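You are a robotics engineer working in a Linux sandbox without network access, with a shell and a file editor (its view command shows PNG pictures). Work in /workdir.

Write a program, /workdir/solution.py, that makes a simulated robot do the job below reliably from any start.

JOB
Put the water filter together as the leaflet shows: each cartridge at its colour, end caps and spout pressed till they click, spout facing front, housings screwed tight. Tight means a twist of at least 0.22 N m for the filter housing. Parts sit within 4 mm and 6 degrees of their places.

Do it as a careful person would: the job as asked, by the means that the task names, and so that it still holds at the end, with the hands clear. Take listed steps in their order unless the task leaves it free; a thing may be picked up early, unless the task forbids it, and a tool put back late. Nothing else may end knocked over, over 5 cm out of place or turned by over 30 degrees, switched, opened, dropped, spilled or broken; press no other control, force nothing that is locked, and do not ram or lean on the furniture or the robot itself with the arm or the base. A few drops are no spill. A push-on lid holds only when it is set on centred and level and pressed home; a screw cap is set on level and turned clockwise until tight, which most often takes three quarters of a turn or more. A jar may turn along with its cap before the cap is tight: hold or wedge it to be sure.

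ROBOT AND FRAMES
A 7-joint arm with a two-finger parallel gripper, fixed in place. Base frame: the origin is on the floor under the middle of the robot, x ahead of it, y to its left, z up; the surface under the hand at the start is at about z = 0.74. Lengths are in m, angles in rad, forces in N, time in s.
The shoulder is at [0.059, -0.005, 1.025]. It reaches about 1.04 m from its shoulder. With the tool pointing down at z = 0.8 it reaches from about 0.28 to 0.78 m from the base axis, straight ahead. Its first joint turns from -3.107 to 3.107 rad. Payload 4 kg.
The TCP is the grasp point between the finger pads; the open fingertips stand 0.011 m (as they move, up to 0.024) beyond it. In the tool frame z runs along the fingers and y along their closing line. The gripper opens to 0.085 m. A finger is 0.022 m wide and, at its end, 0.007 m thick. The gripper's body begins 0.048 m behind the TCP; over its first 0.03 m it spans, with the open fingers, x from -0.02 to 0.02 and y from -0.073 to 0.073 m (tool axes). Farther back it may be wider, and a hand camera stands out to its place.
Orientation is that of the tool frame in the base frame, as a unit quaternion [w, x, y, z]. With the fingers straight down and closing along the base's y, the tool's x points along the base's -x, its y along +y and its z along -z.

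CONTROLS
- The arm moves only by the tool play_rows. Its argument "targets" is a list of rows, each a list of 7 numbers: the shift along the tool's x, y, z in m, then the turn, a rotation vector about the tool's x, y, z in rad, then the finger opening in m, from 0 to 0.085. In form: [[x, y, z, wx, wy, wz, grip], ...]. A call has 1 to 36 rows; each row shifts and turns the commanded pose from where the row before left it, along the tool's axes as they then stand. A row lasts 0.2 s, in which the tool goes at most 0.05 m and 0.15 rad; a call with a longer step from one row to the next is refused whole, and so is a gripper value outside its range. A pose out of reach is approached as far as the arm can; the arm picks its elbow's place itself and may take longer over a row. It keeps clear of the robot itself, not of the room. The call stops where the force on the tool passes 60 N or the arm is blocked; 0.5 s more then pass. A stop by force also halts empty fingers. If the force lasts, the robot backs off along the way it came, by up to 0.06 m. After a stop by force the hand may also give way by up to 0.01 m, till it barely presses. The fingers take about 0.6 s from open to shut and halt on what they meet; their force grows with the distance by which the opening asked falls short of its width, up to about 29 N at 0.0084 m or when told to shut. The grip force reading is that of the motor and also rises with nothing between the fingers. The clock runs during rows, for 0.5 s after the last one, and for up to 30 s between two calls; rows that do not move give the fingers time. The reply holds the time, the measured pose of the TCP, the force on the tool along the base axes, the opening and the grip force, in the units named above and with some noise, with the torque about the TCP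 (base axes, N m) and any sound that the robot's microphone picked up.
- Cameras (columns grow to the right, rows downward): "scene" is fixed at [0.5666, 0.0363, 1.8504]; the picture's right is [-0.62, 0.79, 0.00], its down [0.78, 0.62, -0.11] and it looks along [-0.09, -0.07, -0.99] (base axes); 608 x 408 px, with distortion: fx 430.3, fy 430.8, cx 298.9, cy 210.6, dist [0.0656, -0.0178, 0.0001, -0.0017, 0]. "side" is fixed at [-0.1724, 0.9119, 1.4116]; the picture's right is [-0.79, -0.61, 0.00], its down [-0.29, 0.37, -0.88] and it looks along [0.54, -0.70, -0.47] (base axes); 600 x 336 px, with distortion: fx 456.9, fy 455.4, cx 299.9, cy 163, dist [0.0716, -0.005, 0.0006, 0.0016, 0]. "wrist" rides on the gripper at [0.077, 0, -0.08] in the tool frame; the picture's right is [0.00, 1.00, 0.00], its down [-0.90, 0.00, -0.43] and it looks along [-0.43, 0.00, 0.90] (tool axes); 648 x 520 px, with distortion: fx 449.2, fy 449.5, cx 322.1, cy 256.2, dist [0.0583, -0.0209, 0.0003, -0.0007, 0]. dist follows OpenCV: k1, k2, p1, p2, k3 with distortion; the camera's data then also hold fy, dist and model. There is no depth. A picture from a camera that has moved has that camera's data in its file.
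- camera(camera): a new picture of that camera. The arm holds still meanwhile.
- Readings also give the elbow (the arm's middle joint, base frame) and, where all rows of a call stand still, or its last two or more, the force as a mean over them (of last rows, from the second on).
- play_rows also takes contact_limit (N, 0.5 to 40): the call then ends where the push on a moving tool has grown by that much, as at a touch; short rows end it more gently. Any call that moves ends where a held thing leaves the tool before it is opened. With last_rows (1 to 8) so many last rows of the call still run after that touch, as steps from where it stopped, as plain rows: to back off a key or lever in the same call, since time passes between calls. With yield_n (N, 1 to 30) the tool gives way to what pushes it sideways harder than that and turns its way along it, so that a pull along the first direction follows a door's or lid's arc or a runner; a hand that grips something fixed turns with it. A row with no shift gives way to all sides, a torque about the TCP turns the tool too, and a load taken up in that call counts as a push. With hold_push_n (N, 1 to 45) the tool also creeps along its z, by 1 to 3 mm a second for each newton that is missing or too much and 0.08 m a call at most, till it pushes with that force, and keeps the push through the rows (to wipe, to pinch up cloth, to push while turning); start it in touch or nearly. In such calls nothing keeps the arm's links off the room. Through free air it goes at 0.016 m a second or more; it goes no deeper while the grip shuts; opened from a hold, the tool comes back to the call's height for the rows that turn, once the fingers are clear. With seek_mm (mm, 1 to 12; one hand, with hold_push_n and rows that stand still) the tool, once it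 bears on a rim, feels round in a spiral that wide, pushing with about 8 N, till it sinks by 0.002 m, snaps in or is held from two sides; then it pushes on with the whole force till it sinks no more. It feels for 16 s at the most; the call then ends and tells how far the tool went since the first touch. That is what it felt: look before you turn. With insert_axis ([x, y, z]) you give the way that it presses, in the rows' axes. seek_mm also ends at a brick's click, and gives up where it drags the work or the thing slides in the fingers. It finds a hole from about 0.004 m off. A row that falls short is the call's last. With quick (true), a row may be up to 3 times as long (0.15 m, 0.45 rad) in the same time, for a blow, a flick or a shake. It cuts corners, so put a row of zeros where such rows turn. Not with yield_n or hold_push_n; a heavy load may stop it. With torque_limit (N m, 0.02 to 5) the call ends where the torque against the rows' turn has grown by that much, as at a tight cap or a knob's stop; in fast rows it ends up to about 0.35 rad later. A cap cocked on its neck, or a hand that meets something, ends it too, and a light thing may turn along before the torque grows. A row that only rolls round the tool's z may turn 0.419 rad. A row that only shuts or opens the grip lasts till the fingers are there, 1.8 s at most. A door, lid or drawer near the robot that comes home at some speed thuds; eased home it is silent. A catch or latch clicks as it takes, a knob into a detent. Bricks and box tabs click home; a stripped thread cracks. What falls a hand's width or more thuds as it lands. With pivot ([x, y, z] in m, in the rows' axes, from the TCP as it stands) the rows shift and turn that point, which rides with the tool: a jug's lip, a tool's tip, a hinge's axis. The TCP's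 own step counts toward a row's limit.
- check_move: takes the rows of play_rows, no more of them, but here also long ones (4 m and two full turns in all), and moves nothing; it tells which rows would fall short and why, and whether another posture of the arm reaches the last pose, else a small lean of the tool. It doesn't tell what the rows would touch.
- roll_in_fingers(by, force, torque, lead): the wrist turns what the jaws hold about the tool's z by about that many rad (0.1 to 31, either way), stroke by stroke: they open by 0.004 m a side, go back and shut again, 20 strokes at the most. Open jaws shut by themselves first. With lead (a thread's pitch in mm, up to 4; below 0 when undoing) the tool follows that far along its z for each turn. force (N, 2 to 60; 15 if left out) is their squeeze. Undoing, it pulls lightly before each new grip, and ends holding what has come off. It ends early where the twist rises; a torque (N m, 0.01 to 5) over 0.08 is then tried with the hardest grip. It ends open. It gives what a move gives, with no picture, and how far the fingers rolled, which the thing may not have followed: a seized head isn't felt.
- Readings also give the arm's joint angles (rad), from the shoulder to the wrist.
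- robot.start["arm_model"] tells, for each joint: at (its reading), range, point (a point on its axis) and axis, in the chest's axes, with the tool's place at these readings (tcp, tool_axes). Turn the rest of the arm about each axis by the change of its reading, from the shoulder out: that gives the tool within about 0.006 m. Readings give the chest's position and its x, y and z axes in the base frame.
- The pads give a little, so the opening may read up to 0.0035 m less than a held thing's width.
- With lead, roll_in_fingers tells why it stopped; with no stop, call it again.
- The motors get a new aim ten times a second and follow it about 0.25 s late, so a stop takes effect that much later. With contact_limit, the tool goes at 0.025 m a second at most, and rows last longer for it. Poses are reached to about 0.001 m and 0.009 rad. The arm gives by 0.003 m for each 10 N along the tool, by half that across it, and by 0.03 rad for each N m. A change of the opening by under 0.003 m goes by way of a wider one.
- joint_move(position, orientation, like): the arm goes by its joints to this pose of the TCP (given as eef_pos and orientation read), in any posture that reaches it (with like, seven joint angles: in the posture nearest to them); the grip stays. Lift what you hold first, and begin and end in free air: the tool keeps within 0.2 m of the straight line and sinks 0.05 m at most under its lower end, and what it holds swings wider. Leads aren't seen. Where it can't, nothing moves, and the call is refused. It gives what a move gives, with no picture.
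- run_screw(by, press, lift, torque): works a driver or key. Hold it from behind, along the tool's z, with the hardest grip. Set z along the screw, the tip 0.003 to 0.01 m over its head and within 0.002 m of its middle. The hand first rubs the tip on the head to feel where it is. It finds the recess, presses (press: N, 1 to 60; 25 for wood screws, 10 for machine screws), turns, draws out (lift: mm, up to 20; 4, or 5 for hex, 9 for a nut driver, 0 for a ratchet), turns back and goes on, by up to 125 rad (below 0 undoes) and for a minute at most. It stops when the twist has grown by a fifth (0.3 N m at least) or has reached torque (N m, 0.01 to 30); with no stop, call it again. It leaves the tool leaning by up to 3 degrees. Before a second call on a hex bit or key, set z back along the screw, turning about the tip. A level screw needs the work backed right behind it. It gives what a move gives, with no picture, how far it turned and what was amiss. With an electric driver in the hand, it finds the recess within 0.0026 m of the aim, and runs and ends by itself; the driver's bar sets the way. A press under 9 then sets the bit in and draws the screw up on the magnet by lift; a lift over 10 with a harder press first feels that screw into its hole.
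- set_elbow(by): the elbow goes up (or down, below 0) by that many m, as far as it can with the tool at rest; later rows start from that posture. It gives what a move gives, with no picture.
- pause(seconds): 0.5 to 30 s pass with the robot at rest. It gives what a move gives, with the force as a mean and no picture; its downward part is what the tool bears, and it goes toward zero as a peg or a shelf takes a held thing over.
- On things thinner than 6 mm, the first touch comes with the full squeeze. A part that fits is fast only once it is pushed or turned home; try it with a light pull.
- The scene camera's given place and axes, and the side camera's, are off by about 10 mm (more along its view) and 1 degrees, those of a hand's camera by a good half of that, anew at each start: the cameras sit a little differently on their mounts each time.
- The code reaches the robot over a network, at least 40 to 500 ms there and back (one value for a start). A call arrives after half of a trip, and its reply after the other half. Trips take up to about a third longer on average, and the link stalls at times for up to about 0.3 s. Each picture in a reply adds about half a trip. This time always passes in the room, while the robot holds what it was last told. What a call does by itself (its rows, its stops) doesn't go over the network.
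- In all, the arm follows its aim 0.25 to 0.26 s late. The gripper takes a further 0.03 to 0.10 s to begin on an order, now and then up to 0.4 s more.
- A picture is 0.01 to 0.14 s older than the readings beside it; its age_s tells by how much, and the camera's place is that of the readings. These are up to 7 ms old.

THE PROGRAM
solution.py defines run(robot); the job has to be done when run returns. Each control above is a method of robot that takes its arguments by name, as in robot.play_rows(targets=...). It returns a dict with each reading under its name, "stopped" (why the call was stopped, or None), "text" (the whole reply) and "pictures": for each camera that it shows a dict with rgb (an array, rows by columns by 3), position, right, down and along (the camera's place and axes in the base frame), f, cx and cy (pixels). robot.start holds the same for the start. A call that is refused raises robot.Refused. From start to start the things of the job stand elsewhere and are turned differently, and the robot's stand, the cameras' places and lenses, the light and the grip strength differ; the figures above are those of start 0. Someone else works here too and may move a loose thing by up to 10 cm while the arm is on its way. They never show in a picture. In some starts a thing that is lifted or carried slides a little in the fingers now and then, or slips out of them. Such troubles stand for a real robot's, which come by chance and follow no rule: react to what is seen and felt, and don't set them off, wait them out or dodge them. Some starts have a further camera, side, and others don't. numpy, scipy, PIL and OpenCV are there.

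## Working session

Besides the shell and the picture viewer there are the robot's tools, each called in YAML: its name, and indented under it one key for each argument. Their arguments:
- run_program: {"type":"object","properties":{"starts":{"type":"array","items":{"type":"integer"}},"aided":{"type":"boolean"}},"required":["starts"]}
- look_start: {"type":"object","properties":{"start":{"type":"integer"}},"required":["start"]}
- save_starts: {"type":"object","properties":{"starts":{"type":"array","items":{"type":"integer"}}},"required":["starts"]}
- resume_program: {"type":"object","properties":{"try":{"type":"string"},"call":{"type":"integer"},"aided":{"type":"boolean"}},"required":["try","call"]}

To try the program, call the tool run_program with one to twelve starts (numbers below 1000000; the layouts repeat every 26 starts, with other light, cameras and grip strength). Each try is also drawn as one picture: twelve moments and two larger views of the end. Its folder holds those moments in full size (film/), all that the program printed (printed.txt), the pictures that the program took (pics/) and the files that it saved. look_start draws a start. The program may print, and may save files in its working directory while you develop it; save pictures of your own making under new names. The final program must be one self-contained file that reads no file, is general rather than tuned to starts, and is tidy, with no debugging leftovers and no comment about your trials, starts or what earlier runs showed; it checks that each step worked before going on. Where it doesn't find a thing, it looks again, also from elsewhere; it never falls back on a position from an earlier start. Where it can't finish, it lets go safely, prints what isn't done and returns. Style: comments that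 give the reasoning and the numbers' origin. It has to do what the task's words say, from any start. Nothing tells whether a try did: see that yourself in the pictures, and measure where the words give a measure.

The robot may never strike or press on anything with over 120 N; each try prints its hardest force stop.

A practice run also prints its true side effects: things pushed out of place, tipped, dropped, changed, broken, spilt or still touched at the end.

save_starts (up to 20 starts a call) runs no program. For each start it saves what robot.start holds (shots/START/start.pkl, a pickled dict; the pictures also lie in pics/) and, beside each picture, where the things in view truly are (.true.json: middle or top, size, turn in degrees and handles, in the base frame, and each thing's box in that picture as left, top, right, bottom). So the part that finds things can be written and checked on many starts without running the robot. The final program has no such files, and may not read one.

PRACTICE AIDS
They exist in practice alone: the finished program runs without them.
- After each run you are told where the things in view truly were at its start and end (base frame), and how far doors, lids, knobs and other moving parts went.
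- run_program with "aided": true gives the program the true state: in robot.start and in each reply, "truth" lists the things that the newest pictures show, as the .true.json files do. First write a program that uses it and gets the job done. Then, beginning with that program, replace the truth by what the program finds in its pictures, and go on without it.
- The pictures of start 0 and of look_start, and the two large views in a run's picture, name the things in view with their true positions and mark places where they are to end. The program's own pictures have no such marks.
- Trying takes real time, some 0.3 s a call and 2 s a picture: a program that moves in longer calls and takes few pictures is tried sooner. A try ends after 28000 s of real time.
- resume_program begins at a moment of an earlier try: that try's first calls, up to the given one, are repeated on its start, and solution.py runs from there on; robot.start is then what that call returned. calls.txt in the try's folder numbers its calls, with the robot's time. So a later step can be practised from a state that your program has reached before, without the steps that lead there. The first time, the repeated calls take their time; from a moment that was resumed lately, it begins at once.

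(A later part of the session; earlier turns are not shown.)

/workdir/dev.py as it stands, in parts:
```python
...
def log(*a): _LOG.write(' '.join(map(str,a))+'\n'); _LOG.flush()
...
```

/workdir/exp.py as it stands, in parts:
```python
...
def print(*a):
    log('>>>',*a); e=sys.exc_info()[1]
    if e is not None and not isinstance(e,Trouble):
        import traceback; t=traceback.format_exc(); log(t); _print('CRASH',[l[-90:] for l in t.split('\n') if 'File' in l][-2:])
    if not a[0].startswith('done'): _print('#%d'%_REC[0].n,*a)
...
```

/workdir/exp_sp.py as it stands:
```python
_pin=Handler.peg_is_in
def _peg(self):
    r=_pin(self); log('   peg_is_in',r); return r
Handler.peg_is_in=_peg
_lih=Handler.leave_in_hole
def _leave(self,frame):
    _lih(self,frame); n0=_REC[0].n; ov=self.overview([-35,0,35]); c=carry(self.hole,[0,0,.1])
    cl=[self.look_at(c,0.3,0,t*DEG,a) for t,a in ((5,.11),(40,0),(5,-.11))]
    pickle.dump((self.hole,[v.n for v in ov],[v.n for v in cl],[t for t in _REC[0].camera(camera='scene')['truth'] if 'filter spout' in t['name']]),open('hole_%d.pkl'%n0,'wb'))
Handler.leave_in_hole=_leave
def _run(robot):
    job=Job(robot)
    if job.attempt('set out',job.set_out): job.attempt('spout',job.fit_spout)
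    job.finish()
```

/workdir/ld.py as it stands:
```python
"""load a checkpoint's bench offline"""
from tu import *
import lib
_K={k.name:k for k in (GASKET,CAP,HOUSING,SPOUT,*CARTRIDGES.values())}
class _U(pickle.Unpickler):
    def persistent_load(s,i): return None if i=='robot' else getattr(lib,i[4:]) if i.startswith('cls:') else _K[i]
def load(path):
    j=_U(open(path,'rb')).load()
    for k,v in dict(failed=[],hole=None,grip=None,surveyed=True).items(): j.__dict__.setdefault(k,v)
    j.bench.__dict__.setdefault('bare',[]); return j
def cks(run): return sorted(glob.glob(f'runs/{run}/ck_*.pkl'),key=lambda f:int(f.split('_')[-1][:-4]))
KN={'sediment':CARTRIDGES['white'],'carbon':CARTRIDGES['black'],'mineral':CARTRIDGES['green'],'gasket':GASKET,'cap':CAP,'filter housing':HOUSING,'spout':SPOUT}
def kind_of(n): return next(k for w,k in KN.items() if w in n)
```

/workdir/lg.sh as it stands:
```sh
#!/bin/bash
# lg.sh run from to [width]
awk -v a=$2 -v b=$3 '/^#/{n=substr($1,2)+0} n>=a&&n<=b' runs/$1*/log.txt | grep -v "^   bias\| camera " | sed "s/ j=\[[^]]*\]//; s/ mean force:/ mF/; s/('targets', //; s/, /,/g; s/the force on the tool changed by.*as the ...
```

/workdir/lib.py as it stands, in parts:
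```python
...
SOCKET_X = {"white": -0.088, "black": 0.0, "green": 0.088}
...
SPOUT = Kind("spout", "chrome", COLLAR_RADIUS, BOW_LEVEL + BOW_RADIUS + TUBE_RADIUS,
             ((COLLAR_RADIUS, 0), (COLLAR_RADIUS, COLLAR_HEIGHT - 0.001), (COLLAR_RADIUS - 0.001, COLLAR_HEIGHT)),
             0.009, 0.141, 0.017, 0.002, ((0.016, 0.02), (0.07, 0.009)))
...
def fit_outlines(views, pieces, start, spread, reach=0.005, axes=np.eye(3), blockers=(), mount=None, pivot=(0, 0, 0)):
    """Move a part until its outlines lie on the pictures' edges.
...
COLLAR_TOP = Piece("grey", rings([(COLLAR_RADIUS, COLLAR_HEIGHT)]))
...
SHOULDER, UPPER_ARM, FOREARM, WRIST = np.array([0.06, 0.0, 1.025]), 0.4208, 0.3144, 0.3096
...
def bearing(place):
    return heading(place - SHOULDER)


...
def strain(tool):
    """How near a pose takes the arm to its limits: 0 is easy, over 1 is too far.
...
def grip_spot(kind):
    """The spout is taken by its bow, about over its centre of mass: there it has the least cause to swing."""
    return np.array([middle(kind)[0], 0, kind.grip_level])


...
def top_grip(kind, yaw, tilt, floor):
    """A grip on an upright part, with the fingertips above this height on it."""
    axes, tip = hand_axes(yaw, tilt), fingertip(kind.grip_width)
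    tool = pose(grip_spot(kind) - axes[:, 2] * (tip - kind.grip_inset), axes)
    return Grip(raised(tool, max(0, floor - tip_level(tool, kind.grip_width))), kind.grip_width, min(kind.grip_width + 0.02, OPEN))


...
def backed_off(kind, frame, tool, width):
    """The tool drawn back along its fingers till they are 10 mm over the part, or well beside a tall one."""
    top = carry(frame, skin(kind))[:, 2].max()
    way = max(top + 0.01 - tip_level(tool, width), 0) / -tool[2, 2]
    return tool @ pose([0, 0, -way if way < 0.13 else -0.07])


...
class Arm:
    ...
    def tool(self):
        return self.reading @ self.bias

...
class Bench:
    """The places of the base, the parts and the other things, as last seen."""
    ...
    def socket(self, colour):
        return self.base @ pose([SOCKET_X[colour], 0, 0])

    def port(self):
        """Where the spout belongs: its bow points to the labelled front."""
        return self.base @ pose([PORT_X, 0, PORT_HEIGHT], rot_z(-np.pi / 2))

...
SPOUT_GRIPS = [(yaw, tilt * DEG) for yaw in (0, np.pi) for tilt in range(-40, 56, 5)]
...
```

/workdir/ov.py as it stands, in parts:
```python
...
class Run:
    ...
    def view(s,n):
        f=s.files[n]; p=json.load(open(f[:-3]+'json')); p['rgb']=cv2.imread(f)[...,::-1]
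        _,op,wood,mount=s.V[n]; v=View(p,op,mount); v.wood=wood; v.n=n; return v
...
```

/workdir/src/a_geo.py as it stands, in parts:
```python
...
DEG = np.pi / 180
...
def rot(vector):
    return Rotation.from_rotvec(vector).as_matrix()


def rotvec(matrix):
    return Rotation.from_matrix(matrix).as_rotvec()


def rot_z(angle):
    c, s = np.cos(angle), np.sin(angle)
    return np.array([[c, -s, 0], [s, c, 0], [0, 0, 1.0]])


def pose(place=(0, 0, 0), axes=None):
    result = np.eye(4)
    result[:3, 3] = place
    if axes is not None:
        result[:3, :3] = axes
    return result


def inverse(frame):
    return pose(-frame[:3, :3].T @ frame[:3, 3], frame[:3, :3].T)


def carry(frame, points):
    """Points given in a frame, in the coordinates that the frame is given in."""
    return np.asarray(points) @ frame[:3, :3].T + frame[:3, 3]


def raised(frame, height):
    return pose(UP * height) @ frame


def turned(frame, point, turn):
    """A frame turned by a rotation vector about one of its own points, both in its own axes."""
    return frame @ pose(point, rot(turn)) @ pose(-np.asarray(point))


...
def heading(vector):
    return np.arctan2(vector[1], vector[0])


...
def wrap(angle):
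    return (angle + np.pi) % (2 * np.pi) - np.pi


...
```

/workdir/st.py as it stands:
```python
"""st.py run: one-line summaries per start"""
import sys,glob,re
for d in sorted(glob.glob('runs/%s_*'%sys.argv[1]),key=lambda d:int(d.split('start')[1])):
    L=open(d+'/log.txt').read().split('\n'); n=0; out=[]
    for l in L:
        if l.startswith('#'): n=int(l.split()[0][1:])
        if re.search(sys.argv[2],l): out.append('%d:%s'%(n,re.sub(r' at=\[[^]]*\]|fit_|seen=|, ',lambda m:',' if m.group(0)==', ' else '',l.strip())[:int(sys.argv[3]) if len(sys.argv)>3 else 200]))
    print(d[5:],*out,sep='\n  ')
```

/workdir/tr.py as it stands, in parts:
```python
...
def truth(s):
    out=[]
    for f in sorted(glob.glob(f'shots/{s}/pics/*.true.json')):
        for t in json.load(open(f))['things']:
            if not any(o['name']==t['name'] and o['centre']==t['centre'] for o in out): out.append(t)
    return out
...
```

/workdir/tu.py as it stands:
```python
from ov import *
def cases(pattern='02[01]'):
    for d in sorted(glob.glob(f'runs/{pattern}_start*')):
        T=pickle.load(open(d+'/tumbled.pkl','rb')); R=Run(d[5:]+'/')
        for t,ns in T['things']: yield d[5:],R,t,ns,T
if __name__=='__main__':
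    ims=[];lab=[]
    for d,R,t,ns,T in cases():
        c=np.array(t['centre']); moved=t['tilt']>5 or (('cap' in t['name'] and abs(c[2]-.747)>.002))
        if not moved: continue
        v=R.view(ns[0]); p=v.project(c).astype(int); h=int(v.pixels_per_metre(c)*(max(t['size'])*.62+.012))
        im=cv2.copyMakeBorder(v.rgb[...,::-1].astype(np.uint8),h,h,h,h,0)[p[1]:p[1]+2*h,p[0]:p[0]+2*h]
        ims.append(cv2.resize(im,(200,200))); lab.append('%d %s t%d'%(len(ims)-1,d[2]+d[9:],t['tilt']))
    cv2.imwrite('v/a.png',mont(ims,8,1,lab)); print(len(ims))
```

run_program:
  starts: [3,5,15,18,9]
  aided: true

```text
start 3: the program ran to its end; ended at 114 s after 58 calls; force stops 0; side effects: none; picture: runs/023_start3/film.png
truly, at the start (base frame, m): water filter base middle [0.482, -0.014, 0.763], turned 43.0 degrees; housing gasket middle [0.472, 0.393, 0.758], turned -77.0 degrees; sediment cartridge middle [0.793, 0.174, 0.786], turned -58.0 degrees; housing gasket middle [0.491, 0.31, 0.758], turned -77.0 degrees; carbon cartridge middle [0.86, 0.304, 0.786], turned -127.0 degrees; housing gasket middle [0.511, 0.227, 0.758], turned -77.0 degrees; mineral cartridge middle [0.709, 0.197, 0.786], turned -23.0 degrees; cartridge end cap middle [0.609, 0.368, 0.747], turned -79.0 degrees; filter housing middle [0.488, -0.242, 0.795], turned -54.0 degrees; cartridge end cap middle [0.608, 0.192, 0.747], turned -85.0 degrees; filter housing middle [0.567, -0.359, 0.795], turned -106.0 degrees; cartridge end cap middle [0.701, 0.134, 0.747], turned -78.0 degrees; filter housing middle [0.6, -0.252, 0.795], turned -103.0 degrees; filter spout middle [0.645, -0.478, 0.831], turned -96.0 degrees; spout block middle [0.659, -0.479, 0.752], turned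 -96.0 degrees
truly, at the end (base frame, m): water filter base middle [0.482, -0.014, 0.763], turned 43.0 degrees; housing gasket middle [0.472, 0.393, 0.758], turned -77.0 degrees; sediment cartridge middle [0.793, 0.174, 0.786], turned -58.0 degrees; housing gasket middle [0.491, 0.31, 0.758], turned -77.0 degrees; carbon cartridge middle [0.86, 0.304, 0.786], turned -127.0 degrees; housing gasket middle [0.511, 0.227, 0.758], turned -77.0 degrees; mineral cartridge middle [0.709, 0.197, 0.786], turned -23.0 degrees; cartridge end cap middle [0.609, 0.368, 0.747], turned -79.0 degrees; filter housing middle [0.488, -0.242, 0.795], turned -54.0 degrees; cartridge end cap middle [0.608, 0.192, 0.747], turned -85.0 degrees; filter housing middle [0.567, -0.359, 0.795], turned -106.0 degrees; cartridge end cap middle [0.701, 0.134, 0.747], turned -78.0 degrees; filter housing middle [0.6, -0.252, 0.795], turned -103.0 degrees; filter spout middle [0.604, 0.063, 0.854], turned 43.0 degrees; gasket rest middle [0.491, 0.31, 0.748], turned -77.0 degrees; water filter leaflet middle [0.893, -0.147, 0.873], turned -109.0 degrees

start 5: the program ran to its end; ended at 329 s after 177 calls; force stops 0; side effects: none; picture: runs/023_start5/film.png
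truly, at the start (base frame, m): water filter base middle [0.479, -0.006, 0.763], turned 150.0 degrees; housing gasket middle [0.451, 0.404, 0.758], turned -102.0 degrees; sediment cartridge middle [0.711, 0.24, 0.786], turned -102.0 degrees; housing gasket middle [0.434, 0.321, 0.758], turned -102.0 degrees; carbon cartridge middle [0.789, 0.421, 0.786], turned -91.0 degrees; housing gasket middle [0.417, 0.238, 0.758], turned -102.0 degrees; mineral cartridge middle [0.551, 0.169, 0.786], turned -71.0 degrees; cartridge end cap middle [0.649, 0.411, 0.747], turned -53.0 degrees; filter housing middle [0.426, -0.199, 0.795], turned -60.0 degrees; cartridge end cap middle [0.653, 0.329, 0.747], turned -29.0 degrees; filter housing middle [0.419, -0.312, 0.795], turned 32.0 degrees; cartridge end cap middle [0.542, 0.266, 0.747], turned -66.0 degrees; filter housing middle [0.698, -0.234, 0.795], turned -83.0 degrees; filter spout middle [0.608, -0.42, 0.831], turned -91.0 degrees; gasket rest middle [0.434, 0.321, 0.748], turned -102.0 degrees
truly, at the end (base frame, m): water filter base middle [0.479, -0.006, 0.763], turned 150.0 degrees; housing gasket middle [0.451, 0.404, 0.758], turned -102.0 degrees; sediment cartridge middle [0.711, 0.24, 0.786], turned -102.0 degrees; housing gasket middle [0.434, 0.321, 0.758], turned -102.0 degrees; carbon cartridge middle [0.789, 0.421, 0.786], turned -91.0 degrees; housing gasket middle [0.417, 0.238, 0.758], turned -102.0 degrees; mineral cartridge middle [0.551, 0.169, 0.786], turned -71.0 degrees; cartridge end cap middle [0.649, 0.411, 0.747], turned -53.0 degrees; filter housing middle [0.426, -0.199, 0.795], turned -60.0 degrees; cartridge end cap middle [0.653, 0.329, 0.747], turned -29.0 degrees; filter housing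 middle [0.419, -0.312, 0.795], turned 32.0 degrees; cartridge end cap middle [0.542, 0.266, 0.747], turned -66.0 degrees; filter housing middle [0.698, -0.234, 0.795], turned -83.0 degrees; filter spout middle [0.37, 0.088, 0.854], turned 150.0 degrees; gasket rest middle [0.434, 0.321, 0.748], turned -102.0 degrees
#101 spout: the spout did not go in

start 15: the program ran to its end; ended at 163 s after 97 calls; force stops 0; side effects: none; picture: runs/023_start15/film.png
truly, at the start (base frame, m): water filter base middle [0.549, 0.136, 0.763], turned 87.0 degrees; housing gasket middle [0.409, 0.553, 0.758], turned -63.0 degrees; sediment cartridge middle [0.796, 0.393, 0.786], turned 162.0 degrees; housing gasket middle [0.447, 0.477, 0.758], turned -63.0 degrees; carbon cartridge middle [0.717, 0.513, 0.786], turned -72.0 degrees; housing gasket middle [0.486, 0.402, 0.758], turned -63.0 degrees; mineral cartridge middle [0.679, 0.322, 0.786], turned -60.0 degrees; cartridge end cap middle [0.581, 0.531, 0.747], turned -94.0 degrees; filter housing middle [0.439, -0.116, 0.795], turned -64.0 degrees; cartridge end cap middle [0.603, 0.445, 0.747], turned -60.0 degrees; filter housing middle [0.516, -0.23, 0.795], turned -87.0 degrees; cartridge end cap middle [0.574, 0.387, 0.747], turned -57.0 degrees; filter housing middle [0.619, -0.146, 0.795], turned -83.0 degrees; filter spout middle [0.608, -0.282, 0.831], turned -93.0 degrees; gasket rest middle [0.447, 0.477, 0.748], turned -63.0 degrees
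truly, at the end (base frame, m): water filter base middle [0.549, 0.136, 0.763], turned 87.0 degrees; housing gasket middle [0.409, 0.553, 0.758], turned -63.0 degrees; sediment cartridge middle [0.796, 0.393, 0.786], turned 162.0 degrees; housing gasket middle [0.447, 0.477, 0.758], turned -63.0 degrees; carbon cartridge middle [0.717, 0.513, 0.786], turned -72.0 degrees; housing gasket middle [0.486, 0.402, 0.758], turned -63.0 degrees; mineral cartridge middle [0.679, 0.322, 0.786], turned -60.0 degrees; cartridge end cap middle [0.581, 0.531, 0.747], turned -94.0 degrees; filter housing middle [0.439, -0.116, 0.795], turned -64.0 degrees; cartridge end cap middle [0.603, 0.445, 0.747], turned -60.0 degrees; filter housing middle [0.516, -0.23, 0.795], turned -87.0 degrees; cartridge end cap middle [0.574, 0.387, 0.747], turned -57.0 degrees; filter housing middle [0.619, -0.146, 0.795], turned -83.0 degrees; filter spout middle [0.584, 0.276, 0.854], turned 87.0 degrees; gasket rest middle [0.447, 0.477, 0.748], turned -63.0 degrees; water filter leaflet middle [0.821, 0.019, 0.873], turned -79.0 degrees

start 18: the program ran to its end; ended at 158 s after 93 calls; force stops 0; side effects: none; picture: runs/023_start18/film.png
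truly, at the start (base frame, m): water filter base middle [0.422, -0.134, 0.763], turned 25.0 degrees; housing gasket middle [0.421, 0.345, 0.758], turned -66.0 degrees; sediment cartridge middle [0.777, 0.123, 0.786], turned -81.0 degrees; housing gasket middle [0.455, 0.268, 0.758], turned -66.0 degrees; carbon cartridge middle [0.744, 0.274, 0.786], turned -100.0 degrees; housing gasket middle [0.489, 0.19, 0.758], turned -66.0 degrees; mineral cartridge middle [0.61, 0.082, 0.786], turned 55.0 degrees; cartridge end cap middle [0.631, 0.362, 0.747], turned -97.0 degrees; filter housing middle [0.455, -0.31, 0.795], turned -99.0 degrees; cartridge end cap middle [0.678, 0.203, 0.747], turned -99.0 degrees; filter housing middle [0.53, -0.415, 0.795], turned 53.0 degrees; cartridge end cap middle [0.72, 0.104, 0.747], turned -108.0 degrees; filter housing middle [0.578, -0.323, 0.795], turned -88.0 degrees; filter spout middle [0.644, -0.524, 0.831], turned -115.0 degrees
truly, at the end (base frame, m): water filter base middle [0.422, -0.134, 0.763], turned 25.0 degrees; housing gasket middle [0.421, 0.345, 0.758], turned -66.0 degrees; sediment cartridge middle [0.777, 0.123, 0.786], turned -81.0 degrees; housing gasket middle [0.455, 0.268, 0.758], turned -66.0 degrees; carbon cartridge middle [0.744, 0.274, 0.786], turned -100.0 degrees; housing gasket middle [0.489, 0.19, 0.758], turned -66.0 degrees; mineral cartridge middle [0.61, 0.082, 0.786], turned 55.0 degrees; cartridge end cap middle [0.631, 0.362, 0.747], turned -97.0 degrees; filter housing middle [0.455, -0.31, 0.795], turned -99.0 degrees; cartridge end cap middle [0.678, 0.203, 0.747], turned -99.0 degrees; filter housing middle [0.53, -0.415, 0.795], turned 53.0 degrees; cartridge end cap middle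 [0.72, 0.104, 0.747], turned -108.0 degrees; filter housing middle [0.578, -0.323, 0.795], turned -88.0 degrees; filter spout middle [0.563, -0.098, 0.854], turned 26.0 degrees; water filter leaflet middle [0.833, -0.196, 0.873], turned -105.0 degrees; gasket rest middle [0.455, 0.268, 0.748], turned -66.0 degrees

start 9: the program ran to its end; ended at 1164 s after 638 calls; force stops 0; side effects: none; picture: runs/023_start9/film.png
truly, at the start (base frame, m): water filter base middle [0.594, -0.052, 0.763], turned -3.0 degrees; housing gasket middle [0.486, 0.353, 0.758], turned -57.0 degrees; sediment cartridge middle [0.781, 0.254, 0.786], turned -95.0 degrees; housing gasket middle [0.533, 0.282, 0.758], turned -57.0 degrees; carbon cartridge middle [0.765, 0.357, 0.786], turned -93.0 degrees; housing gasket middle [0.579, 0.211, 0.758], turned -57.0 degrees; mineral cartridge middle [0.763, 0.064, 0.786], turned 155.0 degrees; cartridge end cap middle [0.709, 0.319, 0.747], turned -99.0 degrees; filter housing middle [0.519, -0.332, 0.795], turned -99.0 degrees; cartridge end cap middle [0.696, 0.264, 0.747], turned -106.0 degrees; filter housing middle [0.64, -0.459, 0.795], turned -102.0 degrees; cartridge end cap middle [0.6, 0.115, 0.747], turned -112.0 degrees; filter housing middle [0.63, -0.336, 0.795], turned -69.0 degrees; filter spout middle [0.744, -0.468, 0.831], turned -128.0 degrees
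truly, at the end (base frame, m): water filter base middle [0.594, -0.052, 0.763], turned -3.0 degrees; housing gasket middle [0.486, 0.353, 0.758], turned -57.0 degrees; sediment cartridge middle [0.781, 0.254, 0.786], turned -95.0 degrees; housing gasket middle [0.533, 0.282, 0.758], turned -57.0 degrees; carbon cartridge middle [0.765, 0.357, 0.786], turned -93.0 degrees; housing gasket middle [0.579, 0.211, 0.758], turned -57.0 degrees; mineral cartridge middle [0.763, 0.064, 0.786], turned 155.0 degrees; cartridge end cap middle [0.709, 0.319, 0.747], turned -99.0 degrees; filter housing middle [0.519, -0.332, 0.795], turned -99.0 degrees; cartridge end cap middle [0.696, 0.264, 0.747], turned -106.0 degrees; filter housing middle [0.64, -0.459, 0.795], turned -102.0 degrees; cartridge end cap middle [0.6, 0.115, 0.747], turned -112.0 degrees; filter housing middle [0.63, -0.336, 0.795], turned -69.0 degrees; filter spout middle [0.729, -0.093, 0.853], turned -13.0 degrees; water filter leaflet middle [0.949, 0.037, 0.873], turned -91.0 degrees
#179 spout: the spout could not be turned to the front
#331 spout: the spout could not be turned to the front
#483 spout: the spout could not be turned to the front
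#634 spout: the spout could not be turned to the front
```

```bash
cd /workdir; python3 st.py 023 'swing_of|choose_grip spout|peg_is' 100 | head -60; grep -h "peg_is_in<" runs/023_start{15,18,9}/log.txt | head -9 | sed "s/ j=\[[^]]*\]//; s/follow.*p=/p=/" | cut -c1-170; ./lg.sh 023_start5 28 102 180 | grep -v "hold_still<look\|^   fit\|move<lower"
```

```text
023_start3
  23:choose_grip spout loose [656.6,-481.0,832.7] L2 grip=[18.8,-0.0,147.6] tilt=15 w=9 (0.0s)
  42:swing_of_spout -0.2 deg (0.3s)
023_start5
  23:choose_grip spout loose [620.0,-420.0,832.7] L2 grip=[18.2,-0.0,147.7] tilt=10 w=9 (0.1s)
  41:swing_of_spout 3.2 deg (0.3s)
  45:swing_of_spout 3.5 deg (0.3s)
  106:swing_of_spout 5.1 deg (0.4s)
  110:swing_of_spout 5.6 deg (0.4s)
  121:#121 243.0  peg_is_in<_peg<<lambda> 2 p=[353.4,81.3,934.9] F=[1.0,-0.2,-0.1] M=[0.03,-0.17,0.02] w=8
  122:#122 244.1  peg_is_in<_peg<<lambda> 2 p=[358.3,80.9,935.2] F=[-1.6,0.1,-1.9] M=[-0.01,0.2,-0.01] w=8
  123:#123 245.3  peg_is_in<_peg<<lambda> 2 p=[356.4,81.2,935.1] F=[0.4,-0.8,-0.2] M=[-0.01,-0.05,-0.03] w
  123:peg_is_in True
  157:choose_grip spout loose [355.4,86.3,853.8] L4 grip=[17.0,0.0,147.8] tilt=0 w=9 (0.1s)
023_start9
  25:choose_grip spout loose [754.0,-475.2,832.7] L2 grip=[20.4,-0.0,146.9] tilt=30 w=9 (0.1s)
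  44:swing_of_spout -0.3 deg (0.1s)
  52:#52 122.4  peg_is_in<_peg<<lambda> 2 p=[732.2,-81.2,935.0] F=[-1.8,0.3,0.2] M=[0.1,0.17,0.02] w=8.8/
  53:#53 123.7  peg_is_in<_peg<<lambda> 2 p=[727.6,-80.0,935.6] F=[1.3,1.2,-0.8] M=[0.06,-0.16,-0.03] w=8
  54:#54 125.0  peg_is_in<_peg<<lambda> 2 p=[729.3,-80.9,935.4] F=[-0.3,-0.2,-0.3] M=[0.02,0.02,-0.01] w=
  54:peg_is_in True
  76:choose_grip spout loose [729.2,-80.1,853.8] L4 grip=[19.3,-0.0,147.4] tilt=20 w=9 (0.5s)
  110:choose_grip spout loose [731.1,-80.6,853.8] L4 grip=[18.8,-0.0,147.6] tilt=15 w=9 (0.2s)
  145:choose_grip spout loose [731.1,-80.6,853.8] L4 grip=[18.8,-0.0,147.6] tilt=15 w=9 (0.2s)
  191:choose_grip spout loose [731.1,-80.6,853.8] L4 grip=[18.8,-0.0,147.6] tilt=15 w=9 (0.2s)
  227:choose_grip spout loose [731.1,-80.6,853.8] L4 grip=[18.8,-0.0,147.6] tilt=15 w=9 (0.2s)
  262:choose_grip spout loose [731.1,-80.6,853.8] L4 grip=[18.8,-0.0,147.6] tilt=15 w=9 (0.2s)
  297:choose_grip spout loose [731.1,-80.6,853.8] L4 grip=[18.8,-0.0,147.6] tilt=15 w=9 (0.2s)
  343:choose_grip spout loose [731.1,-80.6,853.8] L4 grip=[18.8,-0.0,147.6] tilt=15 w=9 (0.2s)
  379:choose_grip spout loose [731.1,-80.6,853.8] L4 grip=[18.8,-0.0,147.6] tilt=15 w=9 (0.2s)
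  414:choose_grip spout loose [731.1,-80.6,853.8] L4 grip=[18.8,-0.0,147.6] tilt=15 w=9 (0.3s)
  448:choose_grip spout loose [731.1,-80.6,853.8] L4 grip=[18.8,-0.0,147.6] tilt=15 w=9 (0.2s)
  495:choose_grip spout loose [731.1,-80.6,853.8] L4 grip=[18.8,-0.0,147.6] tilt=15 w=9 (0.2s)
  529:choose_grip spout loose [731.1,-80.6,853.8] L4 grip=[18.8,-0.0,147.6] tilt=15 w=9 (0.2s)
  564:choose_grip spout loose [731.1,-80.6,853.8] L4 grip=[18.8,-0.0,147.6] tilt=15 w=9 (0.2s)
  600:choose_grip spout loose [731.1,-80.6,853.8] L4 grip=[18.8,-0.0,147.6] tilt=15 w=9 (0.3s)
023_start15
  25:choose_grip spout loose [619.6,-281.7,832.5] L2 grip=[16.4,0.0,147.8] tilt=5 w=9 (0.2s)
  44:swing_of_spout -0.4 deg (0.3s)
  52:#52 100.4  peg_is_in<_peg<<lambda> 2 p=[568.3,268.5,938.2] F=[-1.0,-1.3,-0.9] M=[-0.15,0.07,0.04] w=
  53:#53 101.5  peg_is_in<_peg<<lambda> 2 p=[565.1,264.7,938.4] F=[0.9,1.0,0.2] M=[0.09,-0.01,-0.04] w=8.
  54:#54 102.4  peg_is_in<_peg<<lambda> 2 p=[566.0,266.2,939.0] F=[0.2,-0.3,-0.9] M=[-0.04,0.08,0.02] w=8
  54:peg_is_in True
  77:choose_grip spout loose [571.2,261.9,853.6] L4 grip=[17.0,0.0,147.8] tilt=0 w=9 (0.2s)
023_start18
  23:choose_grip spout loose [652.9,-529.7,832.7] L2 grip=[19.9,-0.0,147.2] tilt=25 w=9 (0.2s)
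  42:swing_of_spout -0.4 deg (0.3s)
  50:#50 99.6  peg_is_in<_peg<<lambda> 2 p=[551.4,-92.8,937.4] F=[-1.3,-0.2,-0.7] M=[0.0,0.15,0.05] w=8.8
  51:#51 100.6  peg_is_in<_peg<<lambda> 2 p=[547.1,-92.2,938.9] F=[0.9,0.2,-0.8] M=[-0.06,-0.14,0.0] w=8.
  52:#52 101.6  peg_is_in<_peg<<lambda> 2 p=[548.3,-92.0,938.2] F=[0.7,-0.6,0.0] M=[-0.04,0.04,-0.02] w=8
  52:peg_is_in True
  74:choose_grip spout loose [549.0,-93.9,853.9] L4 grip=[17.6,0.0,147.8] tilt=5 w=9 (0.2s)
#52 100.4  peg_is_in<_peg<<lambda> 2 p=[568.3, 268.5, 938.2] F=[-1.0, -1.3, -0.9] M=[-0.15, 0.07, 0.04] w=8.8/29 
#53 101.5  peg_is_in<_peg<<lambda> 2 p=[565.1, 264.7, 938.4] F=[0.9, 1.0, 0.2] M=[0.09, -0.01, -0.04] w=8.8/29 
#54 102.4  peg_is_in<_peg<<lambda> 2 p=[566.0, 266.2, 939.0] F=[0.2, -0.3, -0.9] M=[-0.04, 0.08, 0.02] w=8.8/29 
#50 99.6  peg_is_in<_peg<<lambda> 2 p=[551.4, -92.8, 937.4] F=[-1.3, -0.2, -0.7] M=[0.0, 0.15, 0.05] w=8.8/29 
#51 100.6  peg_is_in<_peg<<lambda> 2 p=[547.1, -92.2, 938.9] F=[0.9, 0.2, -0.8] M=[-0.06, -0.14, 0.0] w=8.8/28 
#52 101.6  peg_is_in<_peg<<lambda> 2 p=[548.3, -92.0, 938.2] F=[0.7, -0.6, 0.0] M=[-0.04, 0.04, -0.02] w=8.8/28 
#52 122.4  peg_is_in<_peg<<lambda> 2 p=[732.2, -81.2, 935.0] F=[-1.8, 0.3, 0.2] M=[0.1, 0.17, 0.02] w=8.8/28 
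#53 123.7  peg_is_in<_peg<<lambda> 2 p=[727.6, -80.0, 935.6] F=[1.3, 1.2, -0.8] M=[0.06, -0.16, -0.03] w=8.8/28 
#54 125.0  peg_is_in<_peg<<lambda> 2 p=[729.3, -80.9, 935.4] F=[-0.3, -0.2, -0.3] M=[0.02, 0.02, -0.01] w=8.8/28 

#28 68.1  move<travel<take 2 p=[608.5,-419.9,945.9] F=[0.2,0.4,-0.2] M=[-0.02,0.02,0.0] w=29.4/0  OFF [-0.2,0.0,-0.2]
#31 72.9  feel<take<pick [13),('contact_limit',4)] p=[615.8,-420.2,910.8] F=[0.0,-0.3,-0.6] M=[0.01,-0.01,-0.01] w=29.4/0  OFF [-0.2,-0.1,0.2]
#32 74.0  hold_still<set_fingers<grasp 1 p=[615.7,-420.3,910.7] F=[0.3,-0.3,1.0] M=[-0.01,-0.01,-0.07] w=14.3/0 mF [0.01,0.04,-0.06] OFF [-0.3,-0.2,0.1]
#33 75.2  hold_still<set_fingers<grasp 1 p=[615.7,-420.2,910.7] F=[0.1,-0.3,0.9] M=[-0.01,-0.02,0.01] w=8.8/29 mF [0.0,-0.37,0.09] OFF [-0.3,-0.1,0.1]
#36 78.3  move<pick<carry_to_port 5 p=[616.5,-419.5,930.7] F=[0.1,-0.7,-1.1] M=[0.01,0.0,0.02] w=8.8/28  OFF [0.5,0.6,0.1]
#37 80.8  move<travel<sound_spout 7 p=[606.3,-411.3,1066.6] F=[0.6,-1.4,-0.6] M=[-0.02,-0.02,0.04] w=8.8/28  OFF [-0.2,0.6,1.0]
#38 87.0  move<travel<sound_spout 27 p=[280.9,82.0,1065.3] F=[-0.7,-0.1,-0.4] M=[-0.01,0.02,0.04] w=8.8/29  OFF [0.7,0.2,-0.3]
#39 89.1  move<travel<sound_spout 7 p=[279.8,81.7,936.3] F=[-0.2,-0.1,-1.3] M=[-0.01,-0.01,0.01] w=8.8/29  OFF [-0.4,-0.1,0.6]
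   swing_of_spout 3.2 deg (0.3s)
#42 97.4  feel<sound_spout<line_up [36),('contact_limit',2.5)] p=[280.6,81.2,903.7] F=[-0.3,-0.9,-0.6] M=[0.01,0.0,-0.01] w=8.8/29 stopped in row 29: TOUCH OFF [-0.3,-0.7,0.0]
#43 98.8  move<sound_spout<line_up 3 p=[280.6,81.4,913.6] F=[-0.7,-0.5,-0.8] M=[0.03,-0.01,0.0] w=8.8/29  OFF [-0.3,-0.5,-0.1]
   swing_of_spout 3.5 deg (0.3s)
#46 102.3  move<travel<line_up 5 p=[280.5,81.3,988.7] F=[-0.3,0.6,-0.5] M=[0.02,0.0,0.0] w=8.8/29  OFF [-0.3,-0.5,0.0]
#47 104.1  move<travel<line_up 5 p=[351.8,81.7,987.9] F=[-0.9,-0.2,-0.5] M=[0.04,-0.02,-0.02] w=8.8/29  OFF [0.8,0.1,-0.7]
#48 105.3  move<travel<line_up 2 p=[351.2,81.6,983.5] F=[0.2,-0.2,-1.2] M=[-0.01,0.02,-0.02] w=8.8/30  OFF [0.2,-0.0,0.0]
   check_hold spout False held=[1.3,-0.0,148.0] L0.5 (0.0s)
#51 112.7  feel<lower<rest_spout [26),('contact_limit',2.5)] p=[350.7,80.9,951.9] F=[-0.2,0.3,-0.7] M=[0.01,-0.02,0.02] w=8.8/29  OFF [-0.3,-0.7,-0.9]
#52 114.9  feel<lower<rest_spout [14),('contact_limit',2.5)] p=[351.2,80.9,947.3] F=[0.2,0.4,-0.8] M=[-0.03,0.01,-0.05] w=8.8/29 stopped in row 7: TOUCH OFF [0.2,-0.7,0.0]
#54 117.9  feel<lower<rest_spout [4),('contact_limit',2.5)] p=[350.8,81.1,952.7] F=[-1.0,0.5,-0.7] M=[0.02,0.0,0.0] w=8.8/29  OFF [-0.2,-0.8,-0.1]
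#55 120.0  feel<lower<rest_spout [14),('contact_limit',2.5)] p=[351.2,80.9,947.5] F=[-0.8,-0.1,0.3] M=[0.01,0.04,-0.03] w=8.8/28 stopped in row 7: TOUCH OFF [0.2,-1.0,-0.0]
#57 123.0  feel<lower<rest_spout [4),('contact_limit',2.5)] p=[351.4,81.3,953.3] F=[0.1,-0.4,-0.3] M=[0.04,-0.01,0.02] w=8.8/29  OFF [0.2,-0.9,0.5]
#58 125.0  feel<lower<rest_spout [14),('contact_limit',2.5)] p=[350.9,81.1,947.6] F=[-0.1,-0.2,1.2] M=[0.02,0.0,0.01] w=8.8/28 stopped in row 6: TOUCH OFF [-0.3,-1.1,0.0]
#60 128.0  feel<lower<rest_spout [4),('contact_limit',2.5)] p=[351.1,81.5,952.6] F=[0.9,0.6,-0.8] M=[-0.01,0.0,0.04] w=8.8/29  OFF [0.0,-1.0,-0.2]
#61 130.2  feel<lower<rest_spout [14),('contact_limit',2.5)] p=[351.6,81.9,947.6] F=[-0.2,0.3,0.3] M=[-0.01,-0.02,-0.03] w=8.8/29 stopped in row 7: TOUCH OFF [0.5,-0.6,0.0]
#63 133.2  feel<lower<rest_spout [4),('contact_limit',2.5)] p=[350.5,81.8,952.5] F=[-0.5,0.0,0.1] M=[0.02,0.01,0.04] w=8.8/28  OFF [-0.1,-1.2,-0.3]
#64 135.4  feel<lower<rest_spout [14),('contact_limit',2.5)] p=[351.1,81.4,947.5] F=[0.6,0.9,0.5] M=[0.02,-0.01,0.02] w=8.8/29 stopped in row 7: TOUCH OFF [0.5,-1.6,-0.0]
#66 138.3  feel<lower<rest_spout [4),('contact_limit',2.5)] p=[350.6,82.7,952.4] F=[0.1,-0.5,-0.4] M=[0.03,0.01,0.03] w=8.8/29  OFF [0.0,-0.6,-0.4]
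#67 140.4  feel<lower<rest_spout [14),('contact_limit',2.5)] p=[350.6,82.9,947.2] F=[0.2,0.6,0.4] M=[-0.01,-0.02,0.0] w=8.8/29 stopped in row 6: TOUCH OFF [0.0,-0.4,0.0]
#69 143.6  feel<lower<rest_spout [5),('contact_limit',2.5)] p=[352.2,80.5,953.1] F=[-0.3,-0.2,-0.9] M=[-0.02,0.01,-0.02] w=8.8/29  OFF [-0.2,-0.5,0.3]
#70 145.8  feel<lower<rest_spout [14),('contact_limit',2.5)] p=[352.1,80.5,947.5] F=[0.5,-0.9,-0.2] M=[0.0,-0.03,0.02] w=8.8/29 stopped in row 7: TOUCH OFF [-0.3,-0.5,-0.0]
#72 149.0  feel<lower<rest_spout [5),('contact_limit',2.5)] p=[350.2,81.9,953.2] F=[0.4,0.6,0.0] M=[0.01,0.01,-0.01] w=8.8/28  OFF [0.4,-0.9,0.4]
#73 151.3  feel<lower<rest_spout [14),('contact_limit',2.5)] p=[349.9,81.9,947.7] F=[-0.7,0.1,-0.3] M=[0.03,0.0,0.03] w=8.8/28 stopped in row 8: TOUCH OFF [0.1,-0.9,-0.0]
#75 154.6  feel<lower<rest_spout [5),('contact_limit',2.5)] p=[351.8,78.3,951.9] F=[-0.8,0.4,-0.4] M=[0.03,-0.02,0.02] w=8.8/29  OFF [0.0,-0.7,-0.9]
#76 156.7  feel<lower<rest_spout [14),('contact_limit',2.5)] p=[351.5,78.0,947.5] F=[1.0,-0.8,-0.2] M=[-0.02,0.03,-0.03] w=8.8/29 stopped in row 7: TOUCH OFF [-0.3,-1.0,-0.0]
#78 159.7  feel<lower<rest_spout [4),('contact_limit',2.5)] p=[351.7,78.2,952.7] F=[0.1,-0.6,-1.0] M=[0.01,0.03,0.0] w=8.8/29  OFF [-0.3,-0.9,-0.1]
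#79 161.9  feel<lower<rest_spout [14),('contact_limit',2.5)] p=[352.4,78.8,947.5] F=[0.4,0.3,-0.4] M=[0.0,0.01,-0.02] w=8.8/29 stopped in row 7: TOUCH OFF [0.4,-0.3,-0.0]
#81 165.1  feel<lower<rest_spout [5),('contact_limit',2.5)] p=[352.5,82.1,953.2] F=[-0.4,-0.2,-0.2] M=[-0.03,0.0,-0.01] w=8.8/29  OFF [0.5,-0.7,0.4]
#82 167.2  feel<lower<rest_spout [14),('contact_limit',2.5)] p=[352.1,82.2,947.5] F=[0.4,0.1,0.0] M=[0.05,-0.01,-0.01] w=8.8/29 stopped in row 7: TOUCH OFF [0.1,-0.6,-0.0]
#84 170.4  feel<lower<rest_spout [5),('contact_limit',2.5)] p=[350.4,83.8,952.9] F=[0.7,0.2,-0.2] M=[0.02,0.01,0.05] w=8.8/29  OFF [0.2,-1.0,0.1]
#85 172.5  feel<lower<rest_spout [14),('contact_limit',2.5)] p=[350.0,84.2,947.3] F=[-0.4,0.2,-0.1] M=[0.0,-0.01,0.01] w=8.8/28 stopped in row 7: TOUCH OFF [-0.2,-0.6,0.0]
#87 175.5  feel<lower<rest_spout [4),('contact_limit',2.5)] p=[350.6,83.6,952.1] F=[0.1,-0.7,-0.6] M=[-0.01,0.02,-0.01] w=8.8/28  OFF [-0.1,-1.3,-0.7]
#88 177.6  feel<lower<rest_spout [14),('contact_limit',2.5)] p=[350.9,84.1,947.4] F=[-0.4,-0.2,0.1] M=[-0.02,0.01,0.0] w=8.8/28 stopped in row 7: TOUCH OFF [0.2,-0.8,-0.0]
#90 181.0  feel<lower<rest_spout [6),('contact_limit',2.5)] p=[352.6,78.5,952.6] F=[-0.4,0.6,-0.6] M=[-0.01,-0.02,0.0] w=8.8/29  OFF [0.1,-1.3,-0.2]
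#91 183.0  feel<lower<rest_spout [14),('contact_limit',2.5)] p=[352.9,78.9,947.6] F=[0.0,-0.1,-0.3] M=[-0.02,-0.01,0.04] w=8.8/28 stopped in row 6: TOUCH OFF [0.4,-0.9,0.0]
#93 186.6  feel<lower<rest_spout [7),('contact_limit',2.5)] p=[349.7,85.0,952.4] F=[0.5,-0.3,-1.2] M=[0.01,-0.01,0.02] w=8.8/29  OFF [-0.5,-0.7,-0.4]
#94 188.8  feel<lower<rest_spout [14),('contact_limit',2.5)] p=[349.9,85.0,947.4] F=[0.2,0.3,-0.5] M=[0.02,0.0,0.0] w=8.8/29 stopped in row 7: TOUCH OFF [-0.3,-0.7,-0.0]
#96 191.9  feel<lower<rest_spout [5),('contact_limit',2.5)] p=[352.7,83.0,952.5] F=[0.4,0.3,-0.5] M=[-0.01,-0.01,-0.02] w=8.8/29  OFF [0.5,-0.1,-0.3]
#97 194.1  feel<lower<rest_spout [14),('contact_limit',2.5)] p=[352.4,82.7,947.3] F=[-0.3,-0.3,1.2] M=[-0.02,0.02,-0.01] w=8.8/29 stopped in row 7: TOUCH OFF [0.2,-0.4,0.0]
#99 197.1  feel<lower<rest_spout [4),('contact_limit',2.5)] p=[352.8,83.2,953.2] F=[0.4,-0.3,-0.3] M=[0.02,0.03,-0.04] w=8.8/29  OFF [0.7,-0.2,0.4]
#100 200.1  feel<lower<rest_spout [14),('contact_limit',2.5)] p=[352.6,82.8,942.7] F=[0.4,0.5,1.4] M=[-0.01,0.0,-0.03] w=8.8/29 stopped in row 11: TOUCH OFF [0.5,-0.6,-0.0]
>>> spout: the spout did not go in
#102 204.5  move<stand_clear<recover 10 p=[351.6,83.6,1064.8] F=[0.4,0.1,-1.1] M=[0.01,-0.03,0.03] w=8.8/29  OFF [-0.4,1.0,0.0]
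```

```bash
cd /workdir && cat tr.py | head -20; cat > t20.py <<'EOF'
from ld import *
from tr import truth
rows=[]
for s in range(26):
    T=truth(s); t=[x for x in (T.values() if isinstance(T,dict) else T) if 'base' in x['name']][0]
    c=np.array(t['centre']); yaw=t['yaw']*DEG; b=Bench(); b.base=pose([c[0],c[1],.768],rot_z(yaw))@pose([-.012,0,0])
    p=b.port(); r=np.linalg.norm((p[:3,3]-SHOULDER)[:2]); fr=wrap(heading(p[:,0])-bearing(p[:3,3]))/DEG
    best=min((max(strain(f@top_grip(SPOUT,y,tl,0).tool),strain(backed_off(SPOUT,f,f@top_grip(SPOUT,y,tl,0).tool,.009))),y,tl) for y,tl in SPOUT_GRIPS for f in [raised(p,.006)])
    rs=[np.linalg.norm((b.socket(k)[:3,3]-SHOULDER)[:2]) for k in SOCKET_X]
    rows.append((r,s,fr,best[0],np.linalg.norm((c-SHOULDER)[:2]),max(rs)))
for r in sorted(rows): print('port r=%.3f start %d front %.0f strain %.2f base r %.3f far socket %.3f'%r)
EOF
python3 t20.py
cat > t21.py <<'EOF'
from ld import *
for run,ns in (('023_start5',(41,45,106,110)),('023_start3',(42,)),('023_start9',(44,)),('023_start15',(44,)),('023_start18',(42,)),('022_start15',(452,456)),('022_start1',(385,)),('022_start11',(385,)),('022_start19',(553,))):
    R=Run(run+'/'); import re
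    L=open(f'runs/{run}/log.txt').read(); g=re.findall(r'choose_grip spout.*?tilt=(\d+)',L); tilt=int(g[0])*DEG*(-1 if run.endswith('15') else 1)
    grip=top_grip(SPOUT,np.pi,tilt,0)
    for n in ns:
        v=R.view(n); start=v.tool@inverse(grip.tool)@pose(axes=rot([0,0,0])); spot=grip_spot(SPOUT)
        fits=[fit_outlines([v],[COLLAR_TOP],turned(start,spot,[0,a*DEG,0]),[0,0,0,.015,.03,0],.003,start[:3,:3],pivot=spot) for a in np.r_[0,-12:12.1:1.5]]
        f=max(fits,key=lambda f:f.quality); d=inverse(start)@f.pose
        print(run,n,'q %.2f'%f.quality,'peg',np.round(carry(d,[0,0,-.018])[:2]*1000,1),np.round(rotvec(d[:3,:3])/DEG,2), 'y axis',np.round(start[:2,1],2))
EOF
python3 t21.py
```

```text
import json,glob,pickle,numpy as np
def truth(s):
    out=[]
    for f in sorted(glob.glob(f'shots/{s}/pics/*.true.json')):
        for t in json.load(open(f))['things']:
            if not any(o['name']==t['name'] and o['centre']==t['centre'] for o in out): out.append(t)
    return out
if __name__=='__main__':
  for s in range(26):
    T=truth(s); d=pickle.load(open(f'shots/{s}/start.pkl','rb'))
    print('==',s,d['eef_pos'],d['orientation'],'chest',d['chest position'],list(d['pictures']),len(T))
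    for n in sorted(set(t['name'] for t in T)):
        ts=[t for t in T if t['name']==n]
        print('   ',n,ts[0]['size'],ts[0]['foot_top_z'],[(t['centre'][0],t['centre'][1],t['yaw']) for t in ts], [k for k in ts[0] if k not in('name','centre','size','yaw','tilt','foot_top_z','box')])
port r=0.249 start 12 front 95 strain 0.06 base r 0.390 far socket 0.490
port r=0.284 start 10 front 112 strain 0.00 base r 0.419 far socket 0.516
port r=0.303 start 5 front 48 strain 0.00 base r 0.419 far socket 0.509
port r=0.343 start 24 front 93 strain 0.00 base r 0.485 far socket 0.585
port r=0.397 start 13 front 138 strain 0.00 base r 0.503 far socket 0.587
port r=0.401 start 19 front 80 strain 0.00 base r 0.542 far socket 0.641
port r=0.416 start 16 front 127 strain 0.00 base r 0.536 far socket 0.626
port r=0.438 start 6 front 34 strain 0.00 base r 0.530 far socket 0.607
port r=0.439 start 11 front 103 strain 0.00 base r 0.578 far socket 0.676
port r=0.443 start 4 front 144 strain 0.00 base r 0.539 far socket 0.618
port r=0.496 start 18 front -56 strain 0.00 base r 0.386 far socket 0.443
port r=0.510 start 1 front -176 strain 0.00 base r 0.519 far socket 0.548
port r=0.512 start 0 front -97 strain 0.00 base r 0.371 far socket 0.446
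port r=0.532 start 3 front -56 strain 0.00 base r 0.422 far socket 0.479
port r=0.547 start 7 front -91 strain 0.00 base r 0.405 far socket 0.481
port r=0.556 start 14 front -81 strain 0.00 base r 0.416 far socket 0.491
port r=0.569 start 15 front -32 strain 0.00 base r 0.508 far socket 0.537
port r=0.594 start 25 front -80 strain 0.00 base r 0.455 far socket 0.529
port r=0.607 start 20 front -86 strain 0.00 base r 0.465 far socket 0.541
port r=0.613 start 23 front -102 strain 0.02 base r 0.475 far socket 0.549
port r=0.616 start 17 front -80 strain 0.04 base r 0.477 far socket 0.551
port r=0.635 start 21 front -100 strain 0.05 base r 0.495 far socket 0.570
port r=0.637 start 2 front -86 strain 0.08 base r 0.496 far socket 0.572
port r=0.646 start 22 front -142 strain 0.00 base r 0.569 far socket 0.607
port r=0.648 start 8 front -112 strain 0.06 base r 0.519 far socket 0.587
port r=0.678 start 9 front -88 strain 1.01 base r 0.537 far socket 0.612
023_start5 41 q 0.44 peg [-9.4 -0.5] [-0.17  3.4  -0.  ] y axis [-0.96 -0.27]
023_start5 45 q 0.51 peg [-9.5 -0.7] [-0.24  3.43  0.  ] y axis [-0.96 -0.27]
023_start5 106 q 0.51 peg [-23.8  -0.4] [-0.13  8.67 -0.01] y axis [-0.96 -0.26]
023_start5 110 q 0.54 peg [-23.8  -0.5] [-0.2   8.67 -0.02] y axis [-0.96 -0.26]
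023_start3 42 q 0.62 peg [ 1.  -1.4] [-0.52 -0.38 -0.  ] y axis [0.73 0.69]
023_start9 44 q 0.67 peg [0.2 0.4] [ 0.16 -0.07  0.  ] y axis [ 0.95 -0.31]
023_start15 44 q 0.55 peg [ 2.5 -0.6] [-0.21 -0.89  0.  ] y axis [0.74 0.67]
023_start18 42 q 0.75 peg [ 0.1 -0.3] [-0.11 -0.04  0.  ] y axis [ 1.   -0.08]
022_start15 452 q 0.60 peg [1.7 0.2] [ 0.07 -0.6   0.  ] y axis [0.74 0.67]
022_start15 456 q 0.67 peg [ 1.7 -0.1] [-0.03 -0.6   0.  ] y axis [0.74 0.67]
022_start1 385 q 0.63 peg [1.1 0.8] [ 0.29 -0.4  -0.  ] y axis [-0.09 -1.  ]
022_start11 385 q 0.62 peg [1.3 0. ] [ 0.01 -0.48  0.  ] y axis [-0.97 -0.24]
022_start19 553 q 0.49 peg [2.1 0.3] [ 0.1  -0.76  0.  ] y axis [-0.97  0.26]
```

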